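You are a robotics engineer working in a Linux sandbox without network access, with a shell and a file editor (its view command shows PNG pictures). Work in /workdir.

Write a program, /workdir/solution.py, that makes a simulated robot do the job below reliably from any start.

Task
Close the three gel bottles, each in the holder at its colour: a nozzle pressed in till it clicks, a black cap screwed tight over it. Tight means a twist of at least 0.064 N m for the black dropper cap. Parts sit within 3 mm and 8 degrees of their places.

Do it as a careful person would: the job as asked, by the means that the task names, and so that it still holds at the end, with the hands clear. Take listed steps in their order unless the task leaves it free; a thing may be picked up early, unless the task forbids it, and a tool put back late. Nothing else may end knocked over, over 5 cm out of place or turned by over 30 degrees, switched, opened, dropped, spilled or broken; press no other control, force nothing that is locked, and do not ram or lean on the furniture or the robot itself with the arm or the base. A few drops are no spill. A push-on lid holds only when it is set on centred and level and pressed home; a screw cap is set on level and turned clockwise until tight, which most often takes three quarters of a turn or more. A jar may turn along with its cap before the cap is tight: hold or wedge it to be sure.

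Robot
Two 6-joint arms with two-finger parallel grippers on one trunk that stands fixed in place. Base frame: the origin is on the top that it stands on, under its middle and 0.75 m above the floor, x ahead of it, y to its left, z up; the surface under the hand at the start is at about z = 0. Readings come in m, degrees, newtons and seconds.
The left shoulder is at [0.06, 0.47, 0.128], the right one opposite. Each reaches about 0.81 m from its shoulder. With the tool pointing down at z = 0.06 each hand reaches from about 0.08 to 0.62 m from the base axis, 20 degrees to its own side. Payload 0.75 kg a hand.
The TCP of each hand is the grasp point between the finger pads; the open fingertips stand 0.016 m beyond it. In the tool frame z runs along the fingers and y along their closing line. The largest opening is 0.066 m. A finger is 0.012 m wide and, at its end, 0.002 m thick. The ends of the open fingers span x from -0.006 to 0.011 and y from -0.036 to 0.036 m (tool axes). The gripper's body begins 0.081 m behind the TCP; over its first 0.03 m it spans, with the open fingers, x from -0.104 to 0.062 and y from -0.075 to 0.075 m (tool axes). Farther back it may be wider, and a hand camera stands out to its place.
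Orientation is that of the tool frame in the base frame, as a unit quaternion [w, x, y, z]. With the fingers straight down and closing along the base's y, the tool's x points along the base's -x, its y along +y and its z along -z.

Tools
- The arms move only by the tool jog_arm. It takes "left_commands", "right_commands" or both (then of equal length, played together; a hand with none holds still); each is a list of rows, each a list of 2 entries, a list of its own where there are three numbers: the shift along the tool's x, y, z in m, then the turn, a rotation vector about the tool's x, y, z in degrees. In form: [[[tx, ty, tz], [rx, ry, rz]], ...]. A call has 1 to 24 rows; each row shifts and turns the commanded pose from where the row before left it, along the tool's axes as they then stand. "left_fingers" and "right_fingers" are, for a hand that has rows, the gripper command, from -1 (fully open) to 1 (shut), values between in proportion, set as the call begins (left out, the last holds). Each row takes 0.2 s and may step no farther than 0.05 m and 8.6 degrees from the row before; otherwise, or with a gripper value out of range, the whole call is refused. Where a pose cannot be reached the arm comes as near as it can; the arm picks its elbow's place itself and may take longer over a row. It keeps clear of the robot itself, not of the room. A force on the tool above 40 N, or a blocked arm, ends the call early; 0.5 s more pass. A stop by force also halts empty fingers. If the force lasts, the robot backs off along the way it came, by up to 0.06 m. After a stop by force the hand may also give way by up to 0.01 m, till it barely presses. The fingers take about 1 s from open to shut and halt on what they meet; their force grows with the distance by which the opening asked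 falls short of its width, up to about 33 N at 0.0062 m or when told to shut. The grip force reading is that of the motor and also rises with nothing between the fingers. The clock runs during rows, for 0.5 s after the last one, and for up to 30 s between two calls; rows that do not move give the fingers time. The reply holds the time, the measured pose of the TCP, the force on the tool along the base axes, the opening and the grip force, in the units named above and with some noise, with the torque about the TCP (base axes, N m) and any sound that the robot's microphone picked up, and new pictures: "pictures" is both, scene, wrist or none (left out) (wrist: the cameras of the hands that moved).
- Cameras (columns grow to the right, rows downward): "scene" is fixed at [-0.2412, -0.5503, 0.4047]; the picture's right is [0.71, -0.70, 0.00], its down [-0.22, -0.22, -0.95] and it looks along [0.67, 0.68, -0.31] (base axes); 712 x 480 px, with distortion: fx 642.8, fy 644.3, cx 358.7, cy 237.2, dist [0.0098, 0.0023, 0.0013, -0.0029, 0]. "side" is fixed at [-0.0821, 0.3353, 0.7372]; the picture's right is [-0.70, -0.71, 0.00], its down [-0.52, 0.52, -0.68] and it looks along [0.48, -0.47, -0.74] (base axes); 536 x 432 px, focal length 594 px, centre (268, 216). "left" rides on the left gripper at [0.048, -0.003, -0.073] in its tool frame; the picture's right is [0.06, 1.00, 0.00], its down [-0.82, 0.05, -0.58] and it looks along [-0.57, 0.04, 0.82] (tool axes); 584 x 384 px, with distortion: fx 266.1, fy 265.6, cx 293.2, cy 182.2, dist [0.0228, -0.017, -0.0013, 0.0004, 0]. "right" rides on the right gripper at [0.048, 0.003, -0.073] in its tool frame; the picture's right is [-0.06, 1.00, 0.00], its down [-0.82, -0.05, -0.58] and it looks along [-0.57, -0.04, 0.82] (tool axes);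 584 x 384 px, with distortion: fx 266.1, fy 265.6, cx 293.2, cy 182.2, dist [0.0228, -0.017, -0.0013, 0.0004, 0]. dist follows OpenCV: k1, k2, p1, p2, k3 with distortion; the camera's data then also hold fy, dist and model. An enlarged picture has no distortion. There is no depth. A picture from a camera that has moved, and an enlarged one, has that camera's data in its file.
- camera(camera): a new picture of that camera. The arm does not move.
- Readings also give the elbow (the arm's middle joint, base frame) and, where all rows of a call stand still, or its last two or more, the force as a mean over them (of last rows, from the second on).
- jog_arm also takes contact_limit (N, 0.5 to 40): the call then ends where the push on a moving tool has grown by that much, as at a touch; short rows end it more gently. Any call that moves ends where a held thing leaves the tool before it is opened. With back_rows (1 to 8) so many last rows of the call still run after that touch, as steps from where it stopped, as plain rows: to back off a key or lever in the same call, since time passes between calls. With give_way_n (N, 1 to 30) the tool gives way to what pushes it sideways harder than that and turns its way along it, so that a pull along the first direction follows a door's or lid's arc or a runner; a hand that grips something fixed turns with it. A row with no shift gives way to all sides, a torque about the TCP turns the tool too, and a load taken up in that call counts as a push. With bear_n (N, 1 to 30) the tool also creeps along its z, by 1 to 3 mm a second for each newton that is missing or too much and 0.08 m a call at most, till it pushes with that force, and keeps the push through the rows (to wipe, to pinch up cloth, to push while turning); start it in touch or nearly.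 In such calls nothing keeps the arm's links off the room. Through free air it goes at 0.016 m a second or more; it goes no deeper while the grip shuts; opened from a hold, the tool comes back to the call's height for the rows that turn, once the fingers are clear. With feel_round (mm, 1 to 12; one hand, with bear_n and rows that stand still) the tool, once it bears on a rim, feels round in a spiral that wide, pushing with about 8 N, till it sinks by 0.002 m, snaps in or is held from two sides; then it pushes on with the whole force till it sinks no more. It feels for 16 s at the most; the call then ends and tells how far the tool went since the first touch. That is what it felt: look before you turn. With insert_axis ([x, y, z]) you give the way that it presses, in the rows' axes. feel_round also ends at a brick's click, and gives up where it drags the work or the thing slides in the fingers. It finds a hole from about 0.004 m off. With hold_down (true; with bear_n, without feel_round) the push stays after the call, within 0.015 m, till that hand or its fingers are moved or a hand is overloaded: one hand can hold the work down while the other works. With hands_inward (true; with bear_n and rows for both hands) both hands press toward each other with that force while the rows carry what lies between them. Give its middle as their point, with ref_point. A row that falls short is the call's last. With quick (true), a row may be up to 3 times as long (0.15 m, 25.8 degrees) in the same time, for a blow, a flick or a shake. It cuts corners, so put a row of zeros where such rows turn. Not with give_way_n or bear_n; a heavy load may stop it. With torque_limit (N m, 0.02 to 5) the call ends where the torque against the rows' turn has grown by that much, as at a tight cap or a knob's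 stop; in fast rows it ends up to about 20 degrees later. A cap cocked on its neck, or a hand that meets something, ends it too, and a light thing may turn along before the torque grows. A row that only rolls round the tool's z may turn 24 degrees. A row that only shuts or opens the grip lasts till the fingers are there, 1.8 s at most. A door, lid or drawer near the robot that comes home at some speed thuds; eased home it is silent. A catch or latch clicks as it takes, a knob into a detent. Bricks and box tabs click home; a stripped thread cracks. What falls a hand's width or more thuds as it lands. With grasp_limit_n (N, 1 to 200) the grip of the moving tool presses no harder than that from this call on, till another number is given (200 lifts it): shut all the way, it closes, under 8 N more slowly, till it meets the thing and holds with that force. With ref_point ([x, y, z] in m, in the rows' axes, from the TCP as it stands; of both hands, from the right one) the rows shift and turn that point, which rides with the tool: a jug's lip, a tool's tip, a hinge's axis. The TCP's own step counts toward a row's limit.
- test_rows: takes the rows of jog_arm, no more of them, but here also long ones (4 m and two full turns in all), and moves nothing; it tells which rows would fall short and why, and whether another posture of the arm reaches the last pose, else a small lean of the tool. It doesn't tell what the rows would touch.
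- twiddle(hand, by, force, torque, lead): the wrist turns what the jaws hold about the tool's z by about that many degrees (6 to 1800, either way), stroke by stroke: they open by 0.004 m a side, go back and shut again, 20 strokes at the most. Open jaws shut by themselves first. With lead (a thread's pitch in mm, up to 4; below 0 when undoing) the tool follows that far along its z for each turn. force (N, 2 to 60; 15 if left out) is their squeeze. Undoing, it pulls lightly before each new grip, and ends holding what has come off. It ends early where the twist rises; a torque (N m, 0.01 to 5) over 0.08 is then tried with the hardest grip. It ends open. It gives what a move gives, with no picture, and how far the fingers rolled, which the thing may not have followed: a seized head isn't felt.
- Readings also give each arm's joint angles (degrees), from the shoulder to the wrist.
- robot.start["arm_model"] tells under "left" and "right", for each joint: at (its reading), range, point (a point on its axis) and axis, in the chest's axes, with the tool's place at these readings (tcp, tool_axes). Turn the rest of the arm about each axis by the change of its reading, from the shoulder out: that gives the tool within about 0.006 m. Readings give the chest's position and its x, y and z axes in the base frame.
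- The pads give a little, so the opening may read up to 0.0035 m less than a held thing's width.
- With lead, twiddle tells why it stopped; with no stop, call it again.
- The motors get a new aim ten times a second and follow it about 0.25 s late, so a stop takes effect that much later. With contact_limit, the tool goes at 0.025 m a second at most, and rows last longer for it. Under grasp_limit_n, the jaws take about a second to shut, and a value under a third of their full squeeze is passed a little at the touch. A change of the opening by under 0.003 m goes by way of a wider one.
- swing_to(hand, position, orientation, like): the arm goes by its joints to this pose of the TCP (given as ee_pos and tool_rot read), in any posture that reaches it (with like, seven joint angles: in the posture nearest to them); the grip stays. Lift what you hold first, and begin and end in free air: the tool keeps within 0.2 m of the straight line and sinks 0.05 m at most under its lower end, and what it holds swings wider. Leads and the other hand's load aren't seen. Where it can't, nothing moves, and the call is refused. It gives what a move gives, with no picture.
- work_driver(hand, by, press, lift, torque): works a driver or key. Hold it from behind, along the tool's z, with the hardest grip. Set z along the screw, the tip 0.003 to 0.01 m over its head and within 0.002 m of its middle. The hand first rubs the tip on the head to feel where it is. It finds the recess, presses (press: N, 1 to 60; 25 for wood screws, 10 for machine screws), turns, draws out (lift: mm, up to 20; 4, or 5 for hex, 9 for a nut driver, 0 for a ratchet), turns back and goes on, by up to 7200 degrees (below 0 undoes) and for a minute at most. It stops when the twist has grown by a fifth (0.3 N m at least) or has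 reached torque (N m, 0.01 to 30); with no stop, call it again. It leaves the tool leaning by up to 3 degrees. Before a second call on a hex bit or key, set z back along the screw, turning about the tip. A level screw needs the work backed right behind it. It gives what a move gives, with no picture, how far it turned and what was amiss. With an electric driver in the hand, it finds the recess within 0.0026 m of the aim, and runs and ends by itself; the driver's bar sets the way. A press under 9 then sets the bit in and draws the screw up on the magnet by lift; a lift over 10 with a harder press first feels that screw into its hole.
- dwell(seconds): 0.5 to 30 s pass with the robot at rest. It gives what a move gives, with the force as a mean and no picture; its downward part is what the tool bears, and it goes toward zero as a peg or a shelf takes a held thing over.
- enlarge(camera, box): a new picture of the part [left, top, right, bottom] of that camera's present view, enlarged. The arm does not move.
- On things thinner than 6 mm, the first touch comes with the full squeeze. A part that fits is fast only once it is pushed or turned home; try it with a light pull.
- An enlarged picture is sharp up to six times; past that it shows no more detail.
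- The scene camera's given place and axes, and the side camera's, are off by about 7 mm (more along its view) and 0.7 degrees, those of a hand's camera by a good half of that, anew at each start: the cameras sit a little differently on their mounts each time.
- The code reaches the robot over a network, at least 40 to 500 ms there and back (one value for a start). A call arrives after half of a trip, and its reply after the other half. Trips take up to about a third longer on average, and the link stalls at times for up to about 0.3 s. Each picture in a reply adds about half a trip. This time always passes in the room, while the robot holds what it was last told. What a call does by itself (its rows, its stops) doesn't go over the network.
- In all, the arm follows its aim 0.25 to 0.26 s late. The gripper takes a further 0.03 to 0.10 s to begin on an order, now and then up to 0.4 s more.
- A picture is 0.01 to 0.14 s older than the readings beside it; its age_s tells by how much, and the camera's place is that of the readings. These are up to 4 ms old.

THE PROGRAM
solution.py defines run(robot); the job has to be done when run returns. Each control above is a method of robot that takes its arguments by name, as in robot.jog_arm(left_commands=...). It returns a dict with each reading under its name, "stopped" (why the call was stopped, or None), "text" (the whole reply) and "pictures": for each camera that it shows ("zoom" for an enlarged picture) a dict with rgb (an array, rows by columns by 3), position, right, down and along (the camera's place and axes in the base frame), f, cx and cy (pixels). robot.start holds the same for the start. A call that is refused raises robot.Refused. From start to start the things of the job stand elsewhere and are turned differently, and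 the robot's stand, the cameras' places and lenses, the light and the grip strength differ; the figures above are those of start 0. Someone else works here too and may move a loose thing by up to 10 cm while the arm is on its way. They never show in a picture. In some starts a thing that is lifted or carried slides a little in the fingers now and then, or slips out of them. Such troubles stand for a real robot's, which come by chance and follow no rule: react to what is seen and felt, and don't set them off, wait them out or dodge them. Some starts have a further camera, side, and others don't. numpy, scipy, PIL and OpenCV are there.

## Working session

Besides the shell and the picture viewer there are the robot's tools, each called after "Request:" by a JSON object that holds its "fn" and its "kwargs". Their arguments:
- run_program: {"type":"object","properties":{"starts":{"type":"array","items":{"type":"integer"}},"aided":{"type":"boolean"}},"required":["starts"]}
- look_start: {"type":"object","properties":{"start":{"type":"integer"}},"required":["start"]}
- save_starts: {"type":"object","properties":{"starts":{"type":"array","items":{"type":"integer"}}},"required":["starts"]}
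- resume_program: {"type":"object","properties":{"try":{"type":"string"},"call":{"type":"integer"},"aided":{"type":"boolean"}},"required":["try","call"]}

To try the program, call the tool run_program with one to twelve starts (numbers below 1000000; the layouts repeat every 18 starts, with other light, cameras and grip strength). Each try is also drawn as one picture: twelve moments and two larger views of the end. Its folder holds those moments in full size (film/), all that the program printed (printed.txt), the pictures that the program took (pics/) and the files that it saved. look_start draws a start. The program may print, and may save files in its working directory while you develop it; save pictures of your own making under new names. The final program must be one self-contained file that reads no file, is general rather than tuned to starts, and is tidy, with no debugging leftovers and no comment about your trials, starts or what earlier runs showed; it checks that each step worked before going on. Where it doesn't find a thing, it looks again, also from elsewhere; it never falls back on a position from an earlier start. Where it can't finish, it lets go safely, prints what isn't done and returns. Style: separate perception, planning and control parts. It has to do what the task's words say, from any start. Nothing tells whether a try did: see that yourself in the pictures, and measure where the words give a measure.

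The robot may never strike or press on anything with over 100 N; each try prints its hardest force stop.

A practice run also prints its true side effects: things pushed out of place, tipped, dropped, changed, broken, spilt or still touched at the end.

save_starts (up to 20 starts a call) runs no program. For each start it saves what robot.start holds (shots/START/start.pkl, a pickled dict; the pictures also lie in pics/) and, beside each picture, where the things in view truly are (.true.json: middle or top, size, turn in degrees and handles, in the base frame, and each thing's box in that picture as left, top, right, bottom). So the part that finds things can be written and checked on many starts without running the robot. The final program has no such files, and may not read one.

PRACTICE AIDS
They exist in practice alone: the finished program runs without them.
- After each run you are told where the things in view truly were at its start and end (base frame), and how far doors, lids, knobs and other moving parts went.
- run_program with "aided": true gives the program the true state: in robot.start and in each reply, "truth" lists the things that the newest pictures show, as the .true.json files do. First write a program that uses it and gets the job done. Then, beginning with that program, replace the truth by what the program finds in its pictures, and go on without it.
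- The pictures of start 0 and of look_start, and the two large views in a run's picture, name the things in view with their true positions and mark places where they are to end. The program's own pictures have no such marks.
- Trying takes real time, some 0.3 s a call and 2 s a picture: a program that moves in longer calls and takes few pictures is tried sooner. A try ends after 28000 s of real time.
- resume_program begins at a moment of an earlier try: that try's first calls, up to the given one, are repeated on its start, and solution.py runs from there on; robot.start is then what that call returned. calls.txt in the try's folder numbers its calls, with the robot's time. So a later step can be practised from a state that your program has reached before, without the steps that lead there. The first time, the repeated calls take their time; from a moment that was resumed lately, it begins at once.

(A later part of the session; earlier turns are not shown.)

```bash
cd /workdir && sed -n 1,360p dev/src/20_perception*
```

```text
# ======================================================================================
# Perception
# ======================================================================================

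def tool_reading(reply, side):
    w, x, y, z = reply[f"{side}_tool_rot"]
    return frame(Rotation.from_quat([x, y, z, w]).as_matrix(), reply[f"{side}_ee_pos"])


def rigid(pose):
    return frame(Rotation.from_matrix(pose[:3, :3]).as_matrix(), pose[:3, 3])


class View:
    """A hand camera's picture. Its pose starts as the stated one and is corrected by an ArmModel."""

    def __init__(self, reply, side):
        picture = reply["pictures"][side]
        self.side, self.opening = side, reply[f"{side}_opening"]
        self.image = cv2.GaussianBlur(np.asarray(picture["rgb"], np.float32), (0, 0), 0.7)
        self.focal = np.array([picture["f"], picture.get("fy", picture["f"])])
        self.centre = np.array([picture["cx"], picture["cy"]]) - 0.5
        self.distortion = picture.get("dist", np.zeros(5))
        self.stated = rigid(frame(np.array([picture[axis] for axis in ("right", "down", "along")]).T,
                                  picture["position"]))
        self.stated_mount = inverse(tool_reading(reply, side)) @ self.stated
        self.pose, self.tool, self.joints = self.stated, None, None
        self.clear = np.ones(self.image.shape[:2], np.uint8)

    @property
    def eye(self):
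        return self.pose[:3, 3]

    def moved(self, pose):
        """The same picture, taken to be seen from another pose."""
        other = copy.copy(self)
        other.pose = pose
        return other

    def distort(self, flat):
        k1, k2, p1, p2 = self.distortion[:4]
        x, y = flat[..., 0], flat[..., 1]
        r2 = np.minimum(x * x + y * y, 2.2)
        gain = 1 + r2 * (k1 + k2 * r2)
        return np.stack([x * (gain + 2 * p1 * y) + p2 * (r2 + 2 * x * x),
                         y * (gain + 2 * p2 * x) + p1 * (r2 + 2 * y * y)], -1)

    def project(self, points):
        local = (points - self.eye) @ self.pose[:3, :3]
        return self.distort(local[..., :2] / np.maximum(local[..., 2:], 1e-3)) * self.focal + self.centre

    def on_plane(self, pixels, z):
        flat = seen = (np.asarray(pixels, float) - self.centre) / self.focal
        for _ in range(3):
            flat = flat + seen - self.distort(flat)
        rays = np.concatenate([flat, np.ones_like(flat[..., :1])], -1) @ self.pose[:3, :3].T
        return self.eye + rays * (z - self.eye[2]) / np.minimum(rays[..., 2:], -0.05)

    def scale(self, point):
        """Pixels per metre at a point."""
        return self.focal[0] / max((point - self.eye) @ self.pose[:3, 2], 0.02)

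    def slopes(self, points, normals):
        """How far points move along picture normals for each metre that they move in the room."""
        local = (points - self.eye) @ self.pose[:3, :3]
        depth, across = np.maximum(local[:, 2:], 1e-3), normals * self.focal
        return (np.c_[across, -(across * local[:, :2] / depth).sum(1)] / depth) @ self.pose[:3, :3].T

    def sample(self, layer, pixels):
        """Values of a layer at a table of pixels; zero outside the picture."""
        return cv2.remap(layer, pixels.astype(np.float32), None, cv2.INTER_LINEAR)

    def sees(self, pixels):
        column, row = np.moveaxis(np.rint(np.clip(pixels, -1, 1e4)).astype(int), -1, 0)
        rows, columns = self.clear.shape
        inside = (column > 0) & (column < columns - 1) & (row > 0) & (row < rows - 1)
        return inside & (self.clear[row * inside, column * inside] > 0)

    def cover(self, layer, points, margin=0):
        """Clear the part of a layer that the convex hull of some points hides."""
        hull = cv2.convexHull(np.int32(np.clip(self.project(points), -2e4, 2e4)))
        cv2.fillConvexPoly(layer, hull, 0)
        if margin:
            cv2.polylines(layer, [hull], True, 0, 2 * margin)

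    def without(self, hulls, margin=2):
        """The same picture, with what these convex hulls hide left out."""
        other = copy.copy(self)
        other.clear = self.clear.copy()
        for points in hulls:
            self.cover(other.clear, points, margin)
        return other

    def edge_pixels(self, pose, edges):
        """Where edges lie in the picture, and the normals that point to their right."""
        points = apply(pose, edges.points)
        pixels = self.project(points)
        way = unit(self.project(points + 1e-4 * edges.tangents @ pose[:3, :3].T) - pixels)
        return pixels, np.c_[-way[:, 1], way[:, 0]]


@dataclass
class Matches:
    """Model points, and for each the line in a picture that it should lie on."""
    points: np.ndarray
    pixels: np.ndarray
    normals: np.ndarray
    weights: np.ndarray
    reach: float

    def errors(self, view, pose):
        return ((view.project(apply(pose, self.points)) - self.pixels) * self.normals).sum(1)

    def equations(self, view, pose, centre):
        """Normal equations for a step (see nudged) of the model about a centre."""
        points, errors = apply(pose, self.points), self.errors(view, pose)
        slopes = view.slopes(points, self.normals)
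        rows = np.c_[slopes, np.cross(points - centre, slopes)]
        weighted = rows.T * (self.weights / (1 + (4 * errors / self.reach) ** 2) ** 1.5 / 0.6 ** 2)
        return weighted @ rows, weighted @ errors


def match(view, pose, edges, reach):
    """Look across each edge, up to reach pixels either way, for the colour step that it should show."""
    pixels, normals = view.edge_pixels(pose, edges)
    offsets = np.arange(-reach - 1, reach + 1.01, 0.5)
    seen = view.sees(pixels)
    pixels, normals, edges = pixels[seen], normals[seen], edges[seen]
    if not seen.any():
        return Matches(edges.points, pixels, normals, np.zeros(0), reach)
    lines = pixels[:, None] + offsets[:, None] * normals[:, None]
    colours = view.sample(view.image, lines)
    drop = edges.contrast(((colours[:, :-2] - colours[:, 2:]) / (colours.mean(1, keepdims=True) + 10))
                          .swapaxes(0, 1)).T * edges.strengths[:, None]
    before, here, after, offsets = drop[:, :-2], drop[:, 1:-1], drop[:, 2:], offsets[2:-2]
    peaks = (here >= before) & (here > after) & (here > 0.01) & view.sees(lines[:, 2:-2])
    merit = peaks * np.sqrt(np.abs(here)) * np.exp(-1.4 * (offsets / reach) ** 2)
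    best = np.arange(len(pixels)), merit.argmax(1)
    bend = np.minimum(before - 2 * here + after, -1e-9)[best]
    offset = peaks[best] * (offsets[best[1]] + 0.25 * (before - after)[best] / bend)
    weights = peaks[best] * np.minimum(1, here[best] / 0.05)
    return Matches(edges.points, pixels + offset[:, None] * normals, normals, weights, reach)


def support(view, pose, edges, width, shifts=np.zeros((1, 3))):
    """How well a picture bears out edges, for each shift of the model: (sum of agreement, sum of weight)."""
    if not len(edges.points):
        return np.zeros((2, len(shifts)))
    points = apply(pose, edges.points)
    pixels = view.project(points + shifts[:, None])
    across = view.edge_pixels(pose, edges)[1] * max(1.0, width * view.scale(points.mean(0)))
    left, right = view.sample(view.image, pixels - across), view.sample(view.image, pixels + across)
    contrast = edges.contrast((left - right) / (left + right + 20))
    weights = view.sees(pixels) * edges.strengths
    return np.array([(np.tanh(contrast / 0.07) * weights).sum(1), weights.sum(1)])


def spread(shift, tilt, rise=None, spin=None):
    """Weights that hold a fitted pose near its first guess, from the deviations that are expected."""
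    deviations = [shift, shift, shift if rise is None else rise, tilt, tilt, tilt if spin is None else spin]
    return np.diag(np.array(deviations) ** -2.0)


def fit(pose, centre, edges_in, views, firmness, reaches):
    """Move a model till its edges lie on those in the pictures. Reaches are in metres, from wide to fine."""
    first, pivot = pose @ frame(position=centre), frame(position=centre)
    for reach in reaches:
        found = [match(view, pose, edges_in(view, pose), max(2.0, reach * view.scale(apply(pose, centre))))
                 for view in views]
        for _ in range(3):
            normal, pull = firmness.copy(), firmness @ difference(pose @ pivot, first)
            for view, matches in zip(views, found):
                more_normal, more_pull = matches.equations(view, pose, apply(pose, centre))
                normal, pull = normal + more_normal, pull + more_pull
            pose = nudged(pose, -np.linalg.solve(normal, pull), apply(pose, centre))
    return pose


# --------------------------------------------------------------------------------------
# Where the hands truly are
# --------------------------------------------------------------------------------------

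FINGER_CORNERS = np.array([(x, y, z) for z, *span in FINGER_SECTIONS for x in span[:2] for y in span[2:]])


def finger_edges(opening):
    return sum((outline(finger(FINGER_OUTLINE, opening, side)[k:k + 2], 2 * MM, side * BRIGHT, closed=False)
                for side in (1, -1) for k in (0, 1, 3)), Edges(*np.zeros((3, 0, 3))))


class ArmModel:
    """Tells where a hand and its camera truly are from the motors' readings.

    The errors are an offset for each joint and the sag of shoulder, elbow and wrist under their load.
    """

    ERROR_SPREAD = np.array([0.7, 0.7, 0.7, 2, 2, 4, 0.5, 0.5, 0.3]) * DEG
    MOUNT_SPREAD = np.array([4 * MM] * 3 + [0.4 * DEG] * 3)

    def __init__(self, start, side):
        self.chain = Chain(start, side)
        self.errors, self.mount_error = np.zeros(9), np.zeros(6)
        self.stated_mount = View(start, side).stated_mount

    @property
    def mount(self):
        return nudged(self.stated_mount, self.mount_error)

    def misreading(self, q, errors):
        tool, elbow, wrist, axes = self.chain.links(q)
        load = 0.4 * tool[..., :3, 3] + 0.6 * wrist
        levers = [(np.cross(UP, load - pivot) * axes[..., joint, :]).sum(-1) / usual
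                  for joint, pivot, usual in ((1, self.chain.shoulder, 0.3), (2, elbow, 0.25), (4, wrist, 0.08))]
        sag = errors[..., 6:] * (np.stack(levers, -1) - (1, 1, 0))
        return errors[..., :6] + sag @ np.eye(6)[[1, 2, 4]]

    def true_joints(self, q):
        return q + self.misreading(q, self.errors)

    def pose(self, q):
        return self.chain.pose(self.true_joints(q))

    def joints(self, pose):
        """The readings at which the tool truly has a pose; NaN where it is out of reach."""
        true = self.chain.joints(pose)
        return true - self.misreading(true - self.errors[:6], self.errors)

    def camera_slopes(self, q):
        """How the camera's pose changes with the errors and the mount's error."""
        errors = self.errors + 1e-5 * np.eye(9)
        tool = self.pose(q)
        cameras = list(self.chain.pose(q + self.misreading(q, errors)) @ self.mount)
        cameras += [tool @ nudged(self.mount, 1e-5 * step) for step in np.eye(6)]
        return np.array([difference(camera, tool @ self.mount) for camera in cameras]).T / 1e-5

    def place(self, view):
        """Give a view its true pose and leave the fingers out of it."""
        view.joints = self.chain.joints(view.stated @ inverse(self.stated_mount))
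        view.tool = self.pose(view.joints)
        view.pose = view.tool @ self.mount
        view.clear[:] = 1
        for side in (1, -1):
            view.cover(view.clear, apply(view.tool, finger(FINGER_CORNERS, view.opening, side)), 3)
        return view

    def find_mount(self, views):
        """Fit the camera's place on the hand to the open fingers, which stay put while the room passes by."""
        self.stated_mount = rigid(np.mean([view.stated_mount for view in views], 0))
        still = views[0].moved(self.stated_mount)
        still.image = np.median([view.image for view in views], 0).astype(np.float32)
        still.clear = np.ones_like(still.clear)
        edges, eye = finger_edges(WIDE_OPEN), self.stated_mount[:3, 3]
        shifts = lattice(15 * MM, 15 * MM, 2.5 * MM)
        hand = frame(position=shifts[support(still, np.eye(4), edges, 2 * MM, shifts)[0].argmax()])
        hand = fit(hand, eye, lambda *_: edges, [still], spread(5 * MM, 0.4 * DEG), np.array([3, 2, 1, 0.5]) * MM)
        self.mount_error = difference(inverse(hand) @ self.stated_mount, self.stated_mount)
        return match(still.moved(self.mount), np.eye(4), edges, 2)


def lattice(across, up, spacing):
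    """Shifts on a grid that spans so far either way."""
    flat, rise = (np.arange(-int(span / spacing + 1e-6), span / spacing + 1e-6) * spacing for span in (across, up))
    return np.stack(np.meshgrid(flat, flat, rise), -1).reshape(-1, 3)


class Calibration:
    """Adjusts both arm models and the fixtures' places together, so that all the pictures agree."""

    WOBBLE = np.array([0.3 * MM] * 3 + [0.05 * DEG] * 3)
    FLAT = [0, 1, 5]

    def __init__(self, models, views):
        self.models, self.views, self.places = models, views, {}
        self.wobble = np.zeros((len(views), 6))
        self.fingers = {side: model.find_mount([view for view in views if view.side == side])
                        for side, model in models.items()}
        for view in views:
            models[view.side].place(view)

    def step(self, sightings):
        """One Gauss-Newton step. sightings holds, for each view, a dict of Matches by fixture."""
        names, arms = list(self.places), list(self.models.values())
        first_place = 15 * len(arms)
        first_view = first_place + 3 * len(names)
        values = np.concatenate([np.r_[arm.errors, arm.mount_error] for arm in arms]
                                + [np.zeros(3 * len(names)), self.wobble.ravel()])
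        firmness = np.concatenate([ArmModel.ERROR_SPREAD, ArmModel.MOUNT_SPREAD] * len(arms)
                                  + [np.ones(3 * len(names))] + [self.WOBBLE] * len(self.views)) ** -2.0
        normal, pull = np.diag(firmness), firmness * values

        def add(equations, slopes):
            normal[:] += slopes.T @ equations[0] @ slopes
            pull[:] += slopes.T @ equations[1]

        for index, (view, sighting) in enumerate(zip(self.views, sightings)):
            model, camera = self.models[view.side], np.zeros((6, len(values)))
            camera[:, 15 * arms.index(model):][:, :15] = model.camera_slopes(view.joints)
            camera[:, first_view + 6 * index:][:, :6] = np.eye(6)
            for name, matches in sighting.items():
                slopes, column = -camera, first_place + 3 * names.index(name)
                slopes[self.FLAT, column + np.arange(3)] = 1
                slopes[:3, column + 2] = np.cross(UP, view.eye - self.places[name][:3, 3])
                add(matches.equations(view, self.places[name], view.eye), slopes)
        for index, (side, model) in enumerate(self.models.items()):
            view = next(view for view in self.views if view.side == side).moved(model.mount)
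            add(self.fingers[side].equations(view, np.eye(4), view.eye), -np.eye(6, len(values), 15 * index + 9))

        values = values - np.linalg.solve(normal, pull)
        for model, own in zip(arms, values[:first_place].reshape(-1, 15)):
            model.errors, model.mount_error = own[:9], own[9:]
        for name, own in zip(names, values[first_place:first_view].reshape(-1, 3)):
            self.places[name] = nudged(self.places[name], own @ np.eye(6)[self.FLAT])
        self.wobble = values[first_view:].reshape(-1, 6)
        for view, wobble in zip(self.views, self.wobble):
            model = self.models[view.side]
            view.pose = nudged(model.pose(view.joints) @ model.mount, wobble)

    def sight(self, reaches):
        return [{name: match(view, self.places[name], FIXTURE_EDGES[name], reach) for name, reach in reaches.items()}
                for view in self.views]

    def solve(self):
        """The scene's fixtures, or None if the pictures cannot be made to agree."""
        pairs = holder_dots(self.views)
        if not pairs:
            return None
        self.places["holder"] = pairs[0].holder
        for reach in (200, 60, 20, 8):
            self.step([{"holder": dot_matches([pair for pair in pairs if pair.view is view], reach)}
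                       for view in self.views])
        for reach in (8, 6, 4, 3):
            self.step(self.sight({"holder": reach}))
        self.places["board"] = find_board(self.views)
        for reach in (12, 10, 8, 6, 4, 3, 2.5, 2, 2):
            self.step(self.sight({"holder": min(reach, 4), "board": reach}))
        if self.agreement() < 0.6:
            return None
        return Scene(self.places["holder"], self.places["board"], find_leaflet(self.views, self.places["board"]))

    def agreement(self):
        """The least share of a fixture's edges that lie where they should, among the views that show much of it."""
        shares = [np.mean((np.abs(matches.errors(view, self.places[name])) < 1) & (matches.weights > 0))
                  for view, sighting in zip(self.views, self.sight({"holder": 2, "board": 2}))
                  for name, matches in sighting.items() if len(matches.points) > 60]
        return np.percentile(shares, 15) if shares else 0.0


# --------------------------------------------------------------------------------------
# Fixtures
# --------------------------------------------------------------------------------------

def painted(image):
    """Masks of the red, green and blue pixels."""
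    hue, strength, value = cv2.split(cv2.cvtColor(image, cv2.COLOR_RGB2HSV))
    return {"red": ((hue < 16) | (hue > 335)) & (strength > 0.27) & (value > 55),
            "green": (hue > 75) & (hue < 160) & (strength > 0.22) & (value > 35),
            "blue": (hue > 198) & (hue < 240) & (strength > 0.27) & (value > 45)}
```

```bash
cd /workdir && sed -n 361,700p dev/src/20_perception*
```

```text
@dataclass
class DotPair:
    view: View
    holder: np.ndarray
    points: np.ndarray
    pixels: np.ndarray


def holder_dots(views):
    """Pairs of coloured dots, spaced as on the holder, that agree on where it stands."""
    pairs = []
    for view in views:
        dots = []
        for colour, mask in painted(view.image).items():
            _, _, stats, centres = cv2.connectedComponentsWithStats(mask * view.clear)
            for (_, _, width, height, count), pixel in zip(stats[1:], centres[1:]):
                if count > max(12, 0.55 * width * height):
                    spot, right, below = view.on_plane(pixel + np.array([(0, 0), (1, 0), (0, 1)]), HOLDER_TOP)
                    area = count * np.linalg.norm(np.cross(right - spot, below - spot))
                    if 0.45 < area / (np.pi * DOT_RADIUS ** 2) < 1.7:
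                        dots.append((np.array([POCKET_ALONG[colour], DOT_ACROSS, HOLDER_TOP]), pixel, spot))
        for pair in itertools.combinations(dots, 2):
            points, pixels, spots = map(np.array, zip(*pair))
            span = points[1, 0] - points[0, 0]
            if span and abs(np.linalg.norm(spots[1] - spots[0]) / abs(span) - 1) < 0.13:
                way = (spots[1] - spots[0]) / span
                rotation = about(2, np.arctan2(way[1], way[0]))
                pairs.append(DotPair(view, frame(rotation, spots.mean(0) - rotation @ points.mean(0)), points, pixels))

    def agree(a, b):
        step = difference(a.holder, b.holder)
        return np.linalg.norm(step[:3]) < 0.05 and abs(step[5]) < 15 * DEG

    return max(([pair] + [other for other in pairs if other is not pair and agree(pair, other)] for pair in pairs),
               key=len, default=[])


def dot_matches(pairs, reach):
    points = np.reshape([pair.points for pair in pairs], (-1, 3)).repeat(2, 0)
    pixels = np.reshape([pair.pixels for pair in pairs], (-1, 2)).repeat(2, 0)
    return Matches(points, pixels, np.tile(np.eye(2), (2 * len(pairs), 1)), np.ones(len(points)), reach)


CELL = 4 * MM
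GROUND = np.stack(np.meshgrid(np.arange(-0.04, 0.68, CELL), np.arange(-0.52, 0.52, CELL), [0.0], indexing="ij"),
                  -1)[:, :, 0]


def vote(views, layers, points, doubt=0.5):
    """The mean of each view's layer at a table of points, over the views that see them."""
    total, count = 0.0, doubt
    for view, layer in zip(views, layers):
        pixels = view.project(points)
        seen = view.sees(pixels).reshape(points.shape[:2] + (1,) * (layer.ndim - 2))
        total, count = total + view.sample(layer, pixels) * seen, count + seen
    return np.float32(total / count)


def greyness(view):
    """From 1 on the board and on paper to -1 on the wooden table."""
    red, _, blue = cv2.split(view.image)
    warmth = (red - blue) / (red + blue + 10)
    return np.clip((np.percentile(warmth[view.clear > 0], 85) - warmth) * 12 - 1.2, -1, 1)


def best_border(layer, yaws, inner, outer):
    """The level frame in which a map is highest in one rectangle and lowest in a wider one around it."""
    best = (-np.inf, None)
    for yaw in yaws:
        kernel = np.zeros((161, 161), np.float32)
        for corners, value in ((outer, -1), (inner, 1)):
            cells = apply(level_frame(0, 0, 0, yaw), corners)[:, 1::-1] / CELL + 80
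            cv2.fillConvexPoly(kernel, np.int32(cells * 16), value, shift=4)
        kernel /= np.where(kernel > 0, (kernel > 0).sum(), (kernel < 0).sum())
        scores = cv2.filter2D(layer, -1, kernel, borderType=cv2.BORDER_CONSTANT)
        cell = np.unravel_index(scores.argmax(), scores.shape)
        best = max(best, (scores[cell], level_frame(*GROUND[cell], yaw)), key=lambda found: found[0])
    return best[1]


def find_board(views):
    grey = vote(views, map(greyness, views), GROUND + UP * BOARD_TOP)
    return best_border(grey, np.arange(-130, -49, 2) * DEG, rectangle(0, BOARD_SIZE),
                       rectangle(0, np.add(BOARD_SIZE, 0.03)))


def fixture_score(name, pose, views):
    agreement, weight = sum(support(view, pose, FIXTURE_EDGES[name], 0.5 * MM) for view in views)[:, 0]
    return agreement / (weight + 3)


def fit_fixture(name, pose, views, reaches):
    pose = fit(pose, np.zeros(3), lambda *_: FIXTURE_EDGES[name], views, spread(0.02, 1e-4, 1e-5, 0.1), reaches)
    return level_frame(*pose[:2, 3], 0, heading(pose))


def find_leaflet(views, board):
    """The leaflet stands behind the board; its lower edge shows as a grey strip on the table."""
    paper = vote(views, map(greyness, views), GROUND + UP * LEAFLET_FOOT)
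    paper[apply(inverse(board), GROUND)[..., 1] < BOARD_SIZE[1] / 2] = -1
    width = LEAFLET_SIZE[0]
    pose = best_border(paper, np.arange(-110, -69, 1.5) * DEG, rectangle(0, (width, 0.03), (0, 0.015)),
                       rectangle(0, (width + 0.06, 0.05), (0, 0.005)))
    pose = fit_fixture("leaflet", pose, views, np.array([14, 10, 7, 5, 3]) * MM)
    return pose if fixture_score("leaflet", pose, views) > 0.25 else None


def holder_hulls(holder):
    return [apply(holder, np.vstack([rectangle(z, HOLDER_SIZE) for z in (BOARD_TOP, HOLDER_TOP)]))]


def masked(views, parts):
    """The same pictures without what these parts hide."""
    hulls = [hull for part in parts for hull in apply(part.pose, part.kind.solid.corners)]
    return [view.without(hulls) for view in views]


def track_holder(scene, views):
    """Fit the holder anew, with all that stands in it. Tells whether it was seen."""
    before = scene.holder
    for guess in [before] + [pair.holder for pair in holder_dots(views)[:2]]:
        scene.move_holder(guess)
        clear = masked(views, scene.parts)
        pose = fit_fixture("holder", guess, clear, np.array([6, 4, 3, 2, 1, 0.5]) * MM)
        if fixture_score("holder", pose, clear) > 0.5:
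            scene.move_holder(pose)
            return True
    scene.move_holder(before)
    return False


# --------------------------------------------------------------------------------------
# Parts
# --------------------------------------------------------------------------------------

LIKELY = 0.55


def part_scores(part, views, width, shifts=np.zeros((1, 3))):
    agreement, weight = sum(support(view, part.pose, part.edges(view, part.pose), width, shifts) for view in views)
    return agreement / (weight + 4)


def scan(part, views, across, up):
    """The part, shifted to where its edges are borne out best."""
    shifts = lattice(across, up, 1.8 * part.kind.detail)
    scores = part_scores(part, views, 1.1 * part.kind.detail, shifts)
    return replace(part, pose=shifted(part.pose, shifts[scores.argmax()]), score=scores.max())


def refine(part, views, firmness, reaches=(2.5, 1.8, 1.2, 0.8, 0.5)):
    pose = fit(part.pose, UP * part.kind.bulk, part.edges, views, firmness, np.array(reaches) * part.kind.detail)
    if not part.kind.square:
        pose[:3, :3] = align(part.pose[:3, 2], pose[:3, 2]) @ part.pose[:3, :3]
    part = replace(part, pose=pose)
    return replace(part, score=part_scores(part, views, 0.4 * MM)[0])


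def in_hand(part, view):
    """Fit a held part, which may have slid or swung between the fingers since it was gripped."""
    part, axes = replace(part, shaded=part.kind is NOZZLE), view.tool[:3, :3]
    slides = np.array(list(itertools.product(np.arange(-10, 11), [0], np.arange(-6, 13, 2)))) * 0.4 * part.kind.detail
    pads, found = apply(view.tool, UP * GRIP_DEPTH), []
    for swing in np.arange(-30, 31, 3) * DEG:
        swung = replace(part, pose=nudged(part.pose, np.r_[0, 0, 0, axes[:, 1] * swing], pads))
        scores = part_scores(swung, [view], 0.4 * part.kind.detail, slides @ axes.T)
        scores -= np.linalg.norm(slides * (1, 0, 0.6), axis=1) * 15 + abs(swing) * 0.5
        found.append((scores.max(), shifted(swung.pose, axes @ slides[scores.argmax()])))
    part.pose = max(found, key=lambda pair: pair[0])[1]
    both = np.kron(np.eye(2), axes)
    firmness = np.diag(np.array([1 * MM, 0.3 * MM, 1 * MM, 0.5 * DEG, 3 * DEG, 1 * DEG]) ** -2.0)
    return refine(part, [view], both @ firmness @ both.T, (0.9, 0.7, 0.5))


def stand(part, views, floor):
    """Fit a part that stands upright on a floor of known height."""
    pose = level_frame(*part.middle[:2], floor, heading(part.pose))
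    part = refine(replace(part, pose=pose), views, spread(5 * MM, 0.05 * DEG, 0.1 * MM, 20 * DEG))
    return replace(part, pose=level_frame(*part.pose[:3, 3], heading(part.pose)))


def settle(part, views, scene):
    """Fit a part freely, and again as standing on its floor if it turns out to be upright."""
    part = refine(part, views, spread(5 * MM, 12 * DEG))
    floors = {scene.floor(part.middle + shift) for shift in lattice(4 * MM, 0, 4 * MM)}
    floor = min(floors, key=lambda z: abs(z - part.pose[2, 3]))
    if lean(part.pose) < 12 * DEG and abs(floor - part.pose[2, 3]) < 4 * MM:
        standing = stand(part, views, floor)
        return standing if standing.score > part.score - 0.08 else part
    return part


def guesses(kind, colour, spot, floor, upright):
    """The ways in which a part may stand, or else lie or lean, about a spot."""
    if upright:
        angles = [(yaw, 0, 0) for yaw in range(0, 90 if kind.square else 1, 10)]
    else:
        postures = [(90, 0), (90, 25), (90, -25), (60, 0)] if kind.square else [(98, 0), (70, 0)]
        angles = [(yaw, tilt, roll) for yaw in range(0, 360, 15) for tilt, roll in postures]
    for yaw, tilt, roll in np.array(angles) * DEG:
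        rotation = about(2, yaw) @ about(1, tilt) @ about(2, roll)
        height = max(floor - 4 * MM, 4 * MM) + kind.radius * np.sin(tilt) + kind.bulk * max(np.cos(tilt), 0)
        yield Part(kind, colour, frame(rotation, np.r_[spot[:2], height] - rotation[:, 2] * kind.bulk))


def best_views(views, spot, radius, count):
    """Near views, from differing sides, that show the room around a spot."""
    around = spot + lattice(radius, 0, radius)
    merits = {view: view.sees(view.project(around)).mean() ** 3 * view.scale(spot) for view in views}
    chosen = []
    while len(chosen) < count and max(merits.values(), default=0) > 150:
        chosen.append(max(merits, key=merits.get))
        way = unit(chosen[-1].eye - spot)
        merits = {view: merit * min(1.0, 0.4 + np.linalg.norm(unit(view.eye - spot) - way))
                  for view, merit in merits.items() if view is not chosen[-1]}
    return chosen


def examine(kind, colour, spot, views, scene):
    """The pose that best explains the pictures of a spot as showing a part of this kind."""
    views, best = best_views(views, spot, kind.length / 3, 4), Part(kind, colour, np.eye(4))
    floor = min(scene.floor(spot + shift) for shift in lattice(5 * MM, 0, 5 * MM))
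    for upright in (True, False):
        if len(views) >= 2 and best.score < kind.sure:
            scanned = sorted((scan(guess, views, 5.5 * kind.detail, 5.5 * MM)
                              for guess in guesses(kind, colour, spot, floor, upright)), key=lambda part: -part.score)
            best = max([best] + [settle(part, views, scene) for part in scanned[:2 if upright else 5]],
                       key=lambda part: part.score)
    return best


def likeness(view, kind, colour):
    """For each pixel, from 0 to 1, how much it looks like a part of this kind."""
    if colour:
        return np.float32(painted(view.image)[colour])
    brightness = view.image.max(2)
    usual = np.median(brightness[view.clear > 0])
    if kind is CAP:
        return np.clip((0.6 - brightness / usual) * 4, 0, 1)
    blue = np.uint8(cv2.GaussianBlur(view.image[..., 2], (0, 0), 0.7))
    around = np.zeros_like(blue)
    for angle in np.arange(12) * np.pi / 12:
        end = np.rint(22 * np.array([np.cos(angle), np.sin(angle)])).astype(int)
        line = cv2.line(np.zeros((45, 45), np.uint8), 22 - end, 22 + end, 1)
        around = np.maximum(around, cv2.dilate(cv2.erode(blue, line), line[::-1, ::-1]))
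    pale = view.image.min(2) > np.maximum(0.7 * brightness, 0.6 * usual)
    return pale * np.clip((np.float32(blue) / (np.float32(around) + 5) - 1.01) * 8, 0, 1)


def free_ground(scene, points):
    """Whether a loose part could be at these points."""
    x, y = points[..., 0], points[..., 1]
    free = (np.hypot(x, y) > 0.055) & (np.hypot(x - 0.04, np.abs(y) - 0.47) > 0.13) & (y > -0.47)
    if scene.leaflet is not None:
        face = apply(inverse(scene.leaflet @ LEAFLET_FACE), points)
        free &= (face[..., 2] > 2 * MM) | (np.abs(face[..., 0]) > LEAFLET_SIZE[0] / 2)
    return free


def spots(kind, colour, views, scene):
    """Places where all pictures show something like a part of this kind, the likeliest first."""
    layers = [likeness(view, kind, colour) for view in views]
    heights = np.linspace(kind.radius - 2 * MM, BOARD_TOP + kind.length / 2, 3)
    votes = np.array([vote(views, layers, GROUND + UP * z, 0.8) ** 2 * free_ground(scene, GROUND + UP * z)
                      for z in heights])
    votes = ndimage.gaussian_filter(votes, (0.6, *[0.6 * kind.radius / CELL] * 2))
    peaks = (votes == ndimage.maximum_filter(votes, (5, *[int(2.5 * kind.radius / CELL) | 1] * 2))) & (votes > 0.02)
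    for level, row, column in np.argwhere(peaks)[np.argsort(-votes[peaks])]:
        yield GROUND[row, column] + UP * heights[level]


def find_parts(kind, colour, count, views, scene):
    """Up to count parts of one kind that the scene does not hold yet."""
    views = masked(views, scene.parts)
    fixtures = holder_hulls(scene.holder) if kind is NOZZLE else []
    if scene.leaflet is not None:
        fixtures.append(apply(scene.leaflet, LEAFLET_CORNERS))
    found = []

    def apart(point):
        return all(np.linalg.norm(point - part.middle) > kind.radius + part.kind.radius - 3 * MM
                   for part in scene.parts + found)

    for spot in itertools.islice(filter(apart, spots(kind, colour, [view.without(fixtures) for view in views], scene)),
                                 count + 4):
        part = examine(kind, colour, spot, views, scene)
        if part.score > LIKELY and apart(part.middle):
            found.append(part)
        if sum(part.score > kind.sure - 0.05 for part in found) >= count:
            break
    return sorted(found, key=lambda part: -part.score)[:count]


def confirm(part, views, scene):
    """The part fitted anew, if it is still about where it was thought to be."""
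    views = masked(views, [other for other in scene.parts if in_front(other, part, views)])
    found = scan(part, views, 3 * part.kind.detail, 0)
    if part.upright:
        found = stand(found, views, part.pose[2, 3])
    else:
        found = refine(found, views, spread(3 * MM, 3 * DEG, 0.7 * MM))
    return found if found.score > LIKELY else None


def in_front(other, part, views):
    return other is not part and all(np.linalg.norm(other.middle - view.eye) < np.linalg.norm(part.middle - view.eye)
                                     for view in views)


def track_stack(scene, colour, view):
    """Fit the bottle of a stack anew from above, as it has some play in its pocket. Tells whether it was seen."""
    stack = scene.stacks[colour]
    bottle = replace(stack[0], kind=BOTTLE_WITH_NOZZLE if stack[1:] else BOTTLE, sunk=45 * MM)
    bottle = stand(scan(bottle, [view], 4 * MM, 0), [view], POCKET_FLOOR)
    if bottle.score > 0.45:
        for part in stack:
            part.pose = shifted(bottle.pose, UP * part.kind.seat)
    return bottle.score > 0.45


def review(scene, views, held=None):
    """Bring the scene up to date: forget parts that are gone from their places, and look for the missing ones."""
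    track_holder(scene, views)
    for part in list(scene.loose):
        near = best_views(views, part.middle, part.kind.length / 3, 3)
        if len(near) > 1 and not confirm(part, near, scene):
            scene.loose.remove(part)
    for kind, colour, count in [(BOTTLE, colour, 1) for colour in COLOURS] + [(CAP, None, 3), (NOZZLE, None, 3)]:
        count -= sum((part.kind, part.colour) == (kind, colour) for part in scene.parts + [held] if part)
        if count > 0:
            scene.loose += find_parts(kind, colour, count, views, scene)
```

```bash
cd /workdir && cat dev/src/30_planning*
```

```text
# ======================================================================================
# Planning
# ======================================================================================

HOVER = 55 * MM             # length of the straight way to and from a grip
FAR = 30 * MM               # clearances beyond this are all alike
TIGHT = 2.5 * MM            # least clearance on a slow, straight way

# Boxes in the tool frame (x, y and z ranges): rail, motor, and the two camera housings.
HAND_BOXES = np.array([[(-24, 30), (-75, 75), (-96, -72)], [(-35, 12), (-20, 20), (-130, -96)],
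                       [(-108, -55), (-21, 21), (-135, -95)], [(20, 62), (-10, 10), (-90, -68)]]) * MM


def box_skin(ranges):
    """Points spread over a box's faces."""
    grid = np.stack(np.meshgrid(*(np.linspace(a, b, int((b - a) / (15 * MM)) + 2) for a, b in ranges)), -1)
    points = grid.reshape(-1, 3)
    return points[np.isclose(points[:, :, None], ranges).any((1, 2))]


def finger_skin():
    points = []
    for z in np.array([15.6, 10, 4, -3, -10, -20, -32, -45, -58]) * MM:
        x0, x1, y0, y1 = (np.interp(-z, -FINGER_SECTIONS[:, 0], column) for column in FINGER_SECTIONS.T[1:])
        points += [(x, y, z) for x in np.linspace(x0, x1, 3 if z > -15 * MM else 4) for y in (y0, y1)]
    return np.array(points)


FINGER_SKIN = finger_skin()
BODY_SKIN = np.vstack([box_skin(ranges) for ranges in HAND_BOXES])
CAMERA_CORNERS = np.array(list(itertools.product(*HAND_BOXES[2])))


def ready_opening(kind):
    return kind.width + 12 * MM


class Room:
    """The things that a hand must keep clear of, as boxes with rounded upright edges."""

    def __init__(self, scene=None, without=(), hands=()):
        self.things = []
        self.add(np.eye(4), (0.104, 0.104), 0, 0.035, corner=0.052)
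        self.add(np.eye(4), (0.084, 0.084), 0, 0.1, corner=0.042)
        self.add(np.eye(4), (0.05, 0.05), 0, 0.9, corner=0.025)
        for y in (0.47, -0.47):
            self.add(level_frame(0.03, y, 0), (0.26, 0.21), 0, 0.03, corner=0.04)
            self.add(level_frame(0.06, y, 0), (0.16, 0.16), 0, 0.2, corner=0.08)
        self.add(level_frame(0.32, -0.7, 0), (0.6, 0.45), 0, 0.09)
        for hand in hands:
            self.add(hand, (0.23, 0.23), -0.26, 0.02, corner=0.115)
        if scene is None:
            self.add(level_frame(0.3, 0, 0), (1.0, 1.0), 0, 0.12)
            self.add(level_frame(0.6, 0, 0), (0.2, 0.7), 0, 0.27)
            return
        self.add(scene.board, BOARD_SIZE, -0.1, BOARD_TOP, give=1.5 * MM)
        self.add(scene.board @ level_frame(0, RACK_AHEAD, 0), RACK_SIZE, 0, RACK_TOP, give=1 * MM)
        self.add(scene.holder, HOLDER_SIZE, 0, HOLDER_TOP)
        if scene.leaflet is not None:
            face = scene.leaflet @ LEAFLET_FACE @ level_frame(0, LEAFLET_SIZE[1] / 2, 0)
            self.add(face, LEAFLET_SIZE, -0.1, 0)
        for part in scene.parts:
            if part not in without:
                self.add_part(part)

    def add(self, pose, size, low, high, corner=0.0, give=0.0):
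        corners = apply(pose, np.vstack([rectangle(z, size) for z in (low, high)]))
        self.things.append((inverse(pose @ frame(position=UP * (low + high) / 2)),
                            np.r_[size, high - low] / 2, corner, give, corners.min(0), corners.max(0)))

    def add_part(self, part):
        kind = part.kind
        shoulder, neck = {BOTTLE: (60 * MM, 10 * MM), NOZZLE: (20 * MM, 4 * MM), CAP: (28 * MM, 8.5 * MM)}[kind]
        self.add(part.pose, (2 * kind.radius,) * 2, 0, shoulder, corner=3 * MM if kind.square else kind.radius)
        self.add(part.pose, (2 * neck,) * 2, 0, kind.length, corner=neck)

    def distance(self, points, reach=FAR, table=True):
        """From each of a list of points to the nearest thing; only right up to reach."""
        nearest = points[:, 2] + 1.5 * MM if table else np.full(len(points), reach)
        x, y, z = np.ascontiguousarray(points.T)
        for back, half, corner, give, low, high in self.things:
            near = np.flatnonzero((z < high[2] + reach) & (y > low[1] - reach) & (y < high[1] + reach)
                                  & (x > low[0] - reach) & (x < high[0] + reach))
            out = np.abs(apply(back, points[near])) - half + (corner, corner, 0)
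            flat = np.hypot(*np.maximum(out[:, :2], 0).T) + np.minimum(out[:, :2].max(1), 0) - corner
            gap = np.maximum(np.maximum(flat, out[:, 2]), np.hypot(np.maximum(flat, 0), np.maximum(out[:, 2], 0)))
            nearest[near] = np.minimum(nearest[near], gap + give)
        return nearest

    def clearance(self, model, q, opening, load=np.zeros((0, 3))):
        """How far an arm stays from everything, and from itself, at each of a list of readings."""
        if not len(q):
            return np.zeros(0)
        tool, elbow, wrist, _ = model.chain.links(model.true_joints(q))
        fingers = np.vstack([finger(FINGER_SKIN, opening, side) for side in (1, -1)])
        skin = apply(tool, np.vstack([fingers, BODY_SKIN, load]))
        padding = np.r_[(FINGER_SKIN[0, 2] - fingers[:, 2]) * 0.03, [3 * MM] * len(BODY_SKIN), np.zeros(len(load))]
        gaps = self.distance(skin.reshape(-1, 3)).reshape(len(q), -1) - padding
        forearm = wrist[:, None] + np.linspace(0, 1, 11)[:, None] * (elbow - wrist)[:, None]
        limbs = np.concatenate([apply(tool, np.outer([-0.13, -0.16, -0.19], UP)), forearm], 1)
        limb_gaps = self.distance(limbs.reshape(-1, 3), 0.08).reshape(len(q), -1) - 0.042
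        own = np.linalg.norm(apply(tool, CAMERA_CORNERS)[:, :, None] - forearm[:, None], axis=-1).min((1, 2)) - 0.025
        return np.minimum.reduce([gaps.min(1), limb_gaps.min(1), own, np.full(len(q), FAR)])


def joint_room(model, q):
    """The angle to the nearest joint limit, a stretched elbow or a straight wrist; NaN out of reach."""
    low, high = model.chain.limits.T
    return np.minimum(q - np.maximum(low, np.array([-180, -180, 24, -180, 15, -180]) * DEG), high - q).min(-1)


def strain(model, room, poses, opening):
    """What it costs to hold the tool at each of these poses; infinite where it cannot be there."""
    q = model.joints(poses)
    spare, cost = joint_room(model, q), np.full(len(poses), np.inf)
    able = np.flatnonzero(spare > 3 * DEG)
    gap = room.clearance(model, q[able], opening)
    cost[able] = np.where(gap < TIGHT, np.inf, np.maximum(12 * MM - gap, 0) / (4 * MM))
    return cost + np.nan_to_num(np.maximum(25 * DEG - spare, 0) / (12 * DEG) + np.abs(q[:, 5]) / 8)


def backed_off(poses, length=HOVER):
    return poses @ frame(position=-UP * length)


def between(a, b):
    """Joint angles from a to b, in small steps."""
    return np.linspace(a, b, int((np.abs(b - a) / (1, 1, 1, 2, 2, 4)).max() / (1.2 * DEG)) + 2)


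def straight(model, start, end, step=3 * MM):
    """Readings that take the tool in a straight line from one pose to another."""
    change = difference(end, start)
    count = int(max(np.linalg.norm(change[:3]) / step, np.linalg.norm(change[3:]) / (step * 8))) + 1
    return model.joints(np.array([nudged(start, change * share) for share in np.arange(1, count + 1) / count]))


def route(model, room, start, end, opening, load=np.zeros((0, 3))):
    """Joint angles that lead from start to end: up, across by way of one stop if need be, and down."""
    spare = min(joint_room(model, start) - 2 * DEG, 0)

    def gap(path):
        return room.clearance(model, path, opening, load).min() if (joint_room(model, path) > spare).all() else -np.inf

    def rises(q):
        pose = model.pose(q)
        least = min(gap(q[None]), TIGHT) - 0.5 * MM
        paths = [np.vstack([q, straight(model, pose, shifted(pose, UP * height), 10 * MM)])
                 for height in (0.0, 0.025, 0.05, 0.08, 0.12)]
        return paths[:1] + [path for path in paths[1:] if np.isfinite(path).all() and gap(path) > least]

    def over(x, y, z):
        return model.joints(frame(DOWN, (x, y * np.sign(model.chain.shoulder[1]), z)))

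    ends = sorted(itertools.product(rises(start), rises(end)), key=lambda pair: len(pair[0]) + len(pair[1]))
    stops = [np.r_[over(x, y, z)[:5], (start[5] + end[5]) / 2]
             for z in (0.2, 0.27) for y in (0.1, 0.25) for x in (0.24, 0.32, 0.17)]
    for margin in (18 * MM, 8 * MM):
        for up, down in ends:
            if gap(np.array([up[-1], down[-1]])) > margin and gap(between(up[-1], down[-1])) > margin:
                return [up, between(up[-1], down[-1]), down[::-1]]
    up, down = ends[-1]
    for margin in (8 * MM, min(gap(np.array([up[-1], down[-1]])), 5 * MM) - 1 * MM):
        for stop in [(up[-1] + down[-1]) / 2] + sorted(stops, key=lambda q: np.abs(q - up[-1] / 2 - down[-1] / 2).sum()):
            across = [between(up[-1], stop), between(stop, down[-1])]
            if gap(np.vstack(across)) > max(margin, 0):
                return [up, *across, down[::-1]]
    return None


def grip_pose(kind, slant):
    """The tool's pose in a part's frame, the fingers closing along its y and slanting from its axis."""
    sideways = np.minimum(np.abs(slant) / (40 * DEG), 1)
    height = np.interp(sideways, (0, 1), kind.grip_heights)
    off_centre = 2.5 * MM * (sideways if kind is CAP else np.ones_like(sideways))
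    touch = np.stack([off_centre, 0 * sideways, GRIP_DEPTH + 0 * sideways], -1)
    return frame(about(1, slant) @ DOWN, height[..., None] * UP) @ frame(position=-touch)


def centred(pose, planned):
    """A part's pose in the tool frame once the closing fingers have squared it up as planned."""
    swing = turn_vector(pose[:3, :3] @ planned[:3, :3].T)[1]
    pads = apply(inverse(planned), UP * GRIP_DEPTH)
    slide = (apply(pose, pads) - UP * GRIP_DEPTH) * (1, 0, 1)
    return nudged(planned, np.r_[slide, 0, swing, 0], UP * GRIP_DEPTH)


def resting(kind, spot, yaws, tilt):
    """Poses of a part whose bulk is over a spot and whose lowest point is on it."""
    lowest = (kind.solid.corners @ about(1, tilt)[2]).min()
    rotations = about(2, yaws) @ about(1, tilt)
    return frame(rotations, spot - UP * lowest - rotations[..., 2] * kind.bulk * (1, 1, 0))


@dataclass
class Move:
    """One pick and place. The part's frame is first spun about its axis so that the fingers close along its y."""
    side: str
    spin: float
    slant: float
    cost: float
    target: np.ndarray = None
    last: bool = False


class Planner:
    """Finds the next move that brings a part nearer to its seat: straight there, or by way of the table."""

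    YAWS = np.arange(0, 360, 15) * DEG

    def __init__(self, models, scene, part, colour, parked):
        self.models, self.scene, self.part, self.kind = models, scene, part, part.kind
        self.seat = scene.seat(part.kind, colour)
        self.rooms = {side: Room(scene, [part], [parked[other] for other in SIDES if other != side]) for side in SIDES}
        self.spots = self.free_spots()
        self.seatings = {side: self.best_seating(side, Room(scene, [part, *scene.stacks[colour]])) for side in SIDES}

    def rate(self, side, poses, room=None):
        """The cost of gripping or letting go at these poses, the ways there and back included."""
        model, room, opening = self.models[side], room or self.rooms[side], ready_opening(self.kind)
        tilt, roll = np.pi - lean(poses), np.abs(np.arcsin(poses[:, 2, 1]))
        cost = np.where((tilt < 62 * DEG) & (roll < 32 * DEG), (tilt / (40 * DEG)) ** 2 + roll / (10 * DEG), np.inf)
        for way, width, share in ((poses, opening, 1), (backed_off(poses, HOVER / 2), opening, 0.1),
                                  (backed_off(poses), WIDE_OPEN, 0.3), (shifted(poses, UP * HOVER), opening, 0.3)):
            able = np.isfinite(cost)
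            cost[able] += share * strain(model, room, way[able], width)
        return cost

    def spins(self, part):
        if self.kind.square:
            return np.arange(4) * np.pi / 2
        return self.YAWS + np.arctan2(part.pose[2, 1], part.pose[2, 0])

    def picks(self, part):
        """The best grip on a part for each hand and slant."""
        slants = np.array([0, -15, 15, -30, 30]) if part.upright else np.arange(-120, 121, 4)
        spins, found = self.spins(part), []
        poses = part.pose @ frame(about(2, spins)) @ grip_pose(self.kind, slants * DEG)[:, None]
        for side in SIDES:
            costs = self.rate(side, poses.reshape(-1, 4, 4)).reshape(len(slants), -1)
            found += [Move(side, spins[cost.argmin()], slant * DEG, cost.min())
                      for slant, cost in zip(slants, costs) if np.isfinite(cost.min())]
        return sorted(found, key=lambda move: move.cost)

    def best_seating(self, side, room):
        targets = self.seat @ frame(about(2, np.arange(4) * np.pi / 2 if self.kind.square else self.YAWS))
        grips = targets @ grip_pose(self.kind, np.array(0.0))
        costs = self.rate(side, grips, room) + strain(self.models[side], room, backed_off(grips, HOVER + 15 * MM),
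                                                      self.kind.width) * 0.1
        return costs.min(), targets[costs.argmin()]

    def free_spots(self):
        """Level places to put a part down, roomy ones near its seat first."""
        grid = np.array([(x, y, 0.0) for x in np.arange(0.12, 0.48, 0.02) for y in np.arange(-0.38, 0.39, 0.02)])
        reach = self.kind.length - self.kind.bulk + 5 * MM
        floors = np.array([[self.scene.floor(point + shift) for shift in lattice(reach, 0, reach)] for point in grid])
        grid = (grid + UP * floors[:, :1])[(np.ptp(floors, axis=1) == 0) & (floors[:, 0] <= BOARD_TOP)]
        room = Room(self.scene, [self.part])
        room.things = [thing for thing in room.things if thing[-1][2] > BOARD_TOP + MM]
        space = room.distance(grid * (1, 1, 0) + UP * 0.015, 0.1, table=False)
        merits = np.minimum(space, reach + 0.03) - 0.1 * np.linalg.norm(grid - self.seat[:3, 3], axis=1)
        merits[(space < reach + 8 * MM) | ~free_ground(self.scene, grid)] = -np.inf
        spots = []
        while np.isfinite(merits.max()) and len(spots) < 20:
            spots.append(grid[merits.argmax()])
            merits[np.linalg.norm(grid - spots[-1], axis=1) < 0.065] = -np.inf
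        return spots

    def puts(self, picks, spot, tilts, yaws):
        """Moves that leave the part on a spot at one of these tilts, the easiest first."""
        targets = np.concatenate([resting(self.kind, spot, yaws, tilt) for tilt in tilts])
        extra = np.minimum(lean(targets), 20 * DEG) / (10 * DEG)
        moves = []
        for pick in picks:
            costs = pick.cost + extra + self.rate(pick.side, targets @ grip_pose(self.kind, np.array(pick.slant)))
            moves += [replace(pick, cost=cost, target=target) for cost, target in zip(costs, targets) if cost < np.inf]
        return sorted(moves, key=lambda move: move.cost)

    def stagings(self, part, picks, lying):
        """Moves worth trying that stand the part on a free spot, or else lay it down there."""
        if lying:
            picks = [pick for side in SIDES for pick in [pick for pick in picks if pick.side == side][:2]]
            for spot in self.spots[:8]:
                moves = self.puts(picks, spot, (self.kind.lying, -self.kind.lying), self.YAWS[::3])
                headings = {}
                for move in moves:
                    headings.setdefault(tuple(np.round(move.target[:2, 2], 2)), move)
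                yield from headings.values()
        else:
            picks = [pick for pick in picks if abs(pick.slant) < 61 * DEG]
            slack = 0.0 if part.upright else self.kind.rights_itself
            best = [move for spot in self.spots
                    for move in self.puts(picks, spot, sorted({-slack, 0.0, slack}), self.YAWS[::2])[:1]]
            yield from sorted(best, key=lambda move: round(move.cost))

    def search(self, part, depth):
        picks = self.picks(part)
        direct = [replace(pick, cost=pick.cost + self.seatings[pick.side][0], target=self.seatings[pick.side][1],
                          last=True) for pick in picks if part.upright and pick.slant == 0]
        direct = min(direct, key=lambda move: move.cost, default=None)
        if direct and np.isfinite(direct.cost):
            return direct
        for lying in (False, True)[:min(depth, 1 if part.upright else 2)]:
            for move in self.stagings(part, picks, lying):
                pose = move.target if lying else level_frame(*move.target[:3, 3], heading(move.target))
                if self.search(replace(part, pose=pose), depth - 1):
                    return move
        return None

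    def resting_place(self, side, grip):
        """Where to put the part down with the grip that a hand has on it: upright if that can be."""
        spins = np.arctan2(grip[1, 1], grip[0, 1]) - np.pi / 2
        for tilt in (0.0, self.kind.lying, -self.kind.lying):
            targets = np.concatenate([resting(self.kind, spot, self.YAWS[::2], tilt) for spot in self.spots[:8]])
            targets = targets @ frame(about(2, -spins))
            costs = self.rate(side, targets @ grip) + np.arange(len(targets)) / 50
            if np.isfinite(costs.min()):
                return targets[costs.argmin()]
        return None

    def next_move(self):
        if all(cost == np.inf for cost, _ in self.seatings.values()):
            return None
        return self.search(self.part, 1) or self.search(self.part, 2)


def viewpoints(model, room, point, distance):
    """Readings from which a hand's camera has a point clear of the fingers, and the ways it then looks."""
    ahead = model.mount[:3, 3] + distance * np.array([-np.sin(17 * DEG), 0, np.cos(17 * DEG)])
    rotations = np.concatenate([about(2, Planner.YAWS) @ DOWN @ about(1, tilt * DEG) for tilt in (0, 15, -15, -30)])
    poses = frame(rotations, point) @ frame(position=-ahead)
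    costs = strain(model, room, poses, WIDE_OPEN) + (np.pi - lean(poses)) / (40 * DEG)
    able = costs < 3.5
    return model.joints(poses[able]), unit(point - (poses[able] @ model.mount)[:, :3, 3]), costs[able]


def stroke_range(model, room, q, opening):
    """How far the tool can roll about its z from where it is: anticlockwise (below zero) and clockwise."""
    ends = []
    for way in (-1, 1):
        rolls = way * np.arange(0, 361, 5) * DEG
        path = q + np.outer(rolls, np.eye(6)[5] * model.chain.sign)
        free = (np.abs(path[:, 5]) < 165 * DEG) & (room.clearance(model, path, opening) > 4 * MM)
        ends.append(rolls[np.argmin(free[1:])])
    return ends
```

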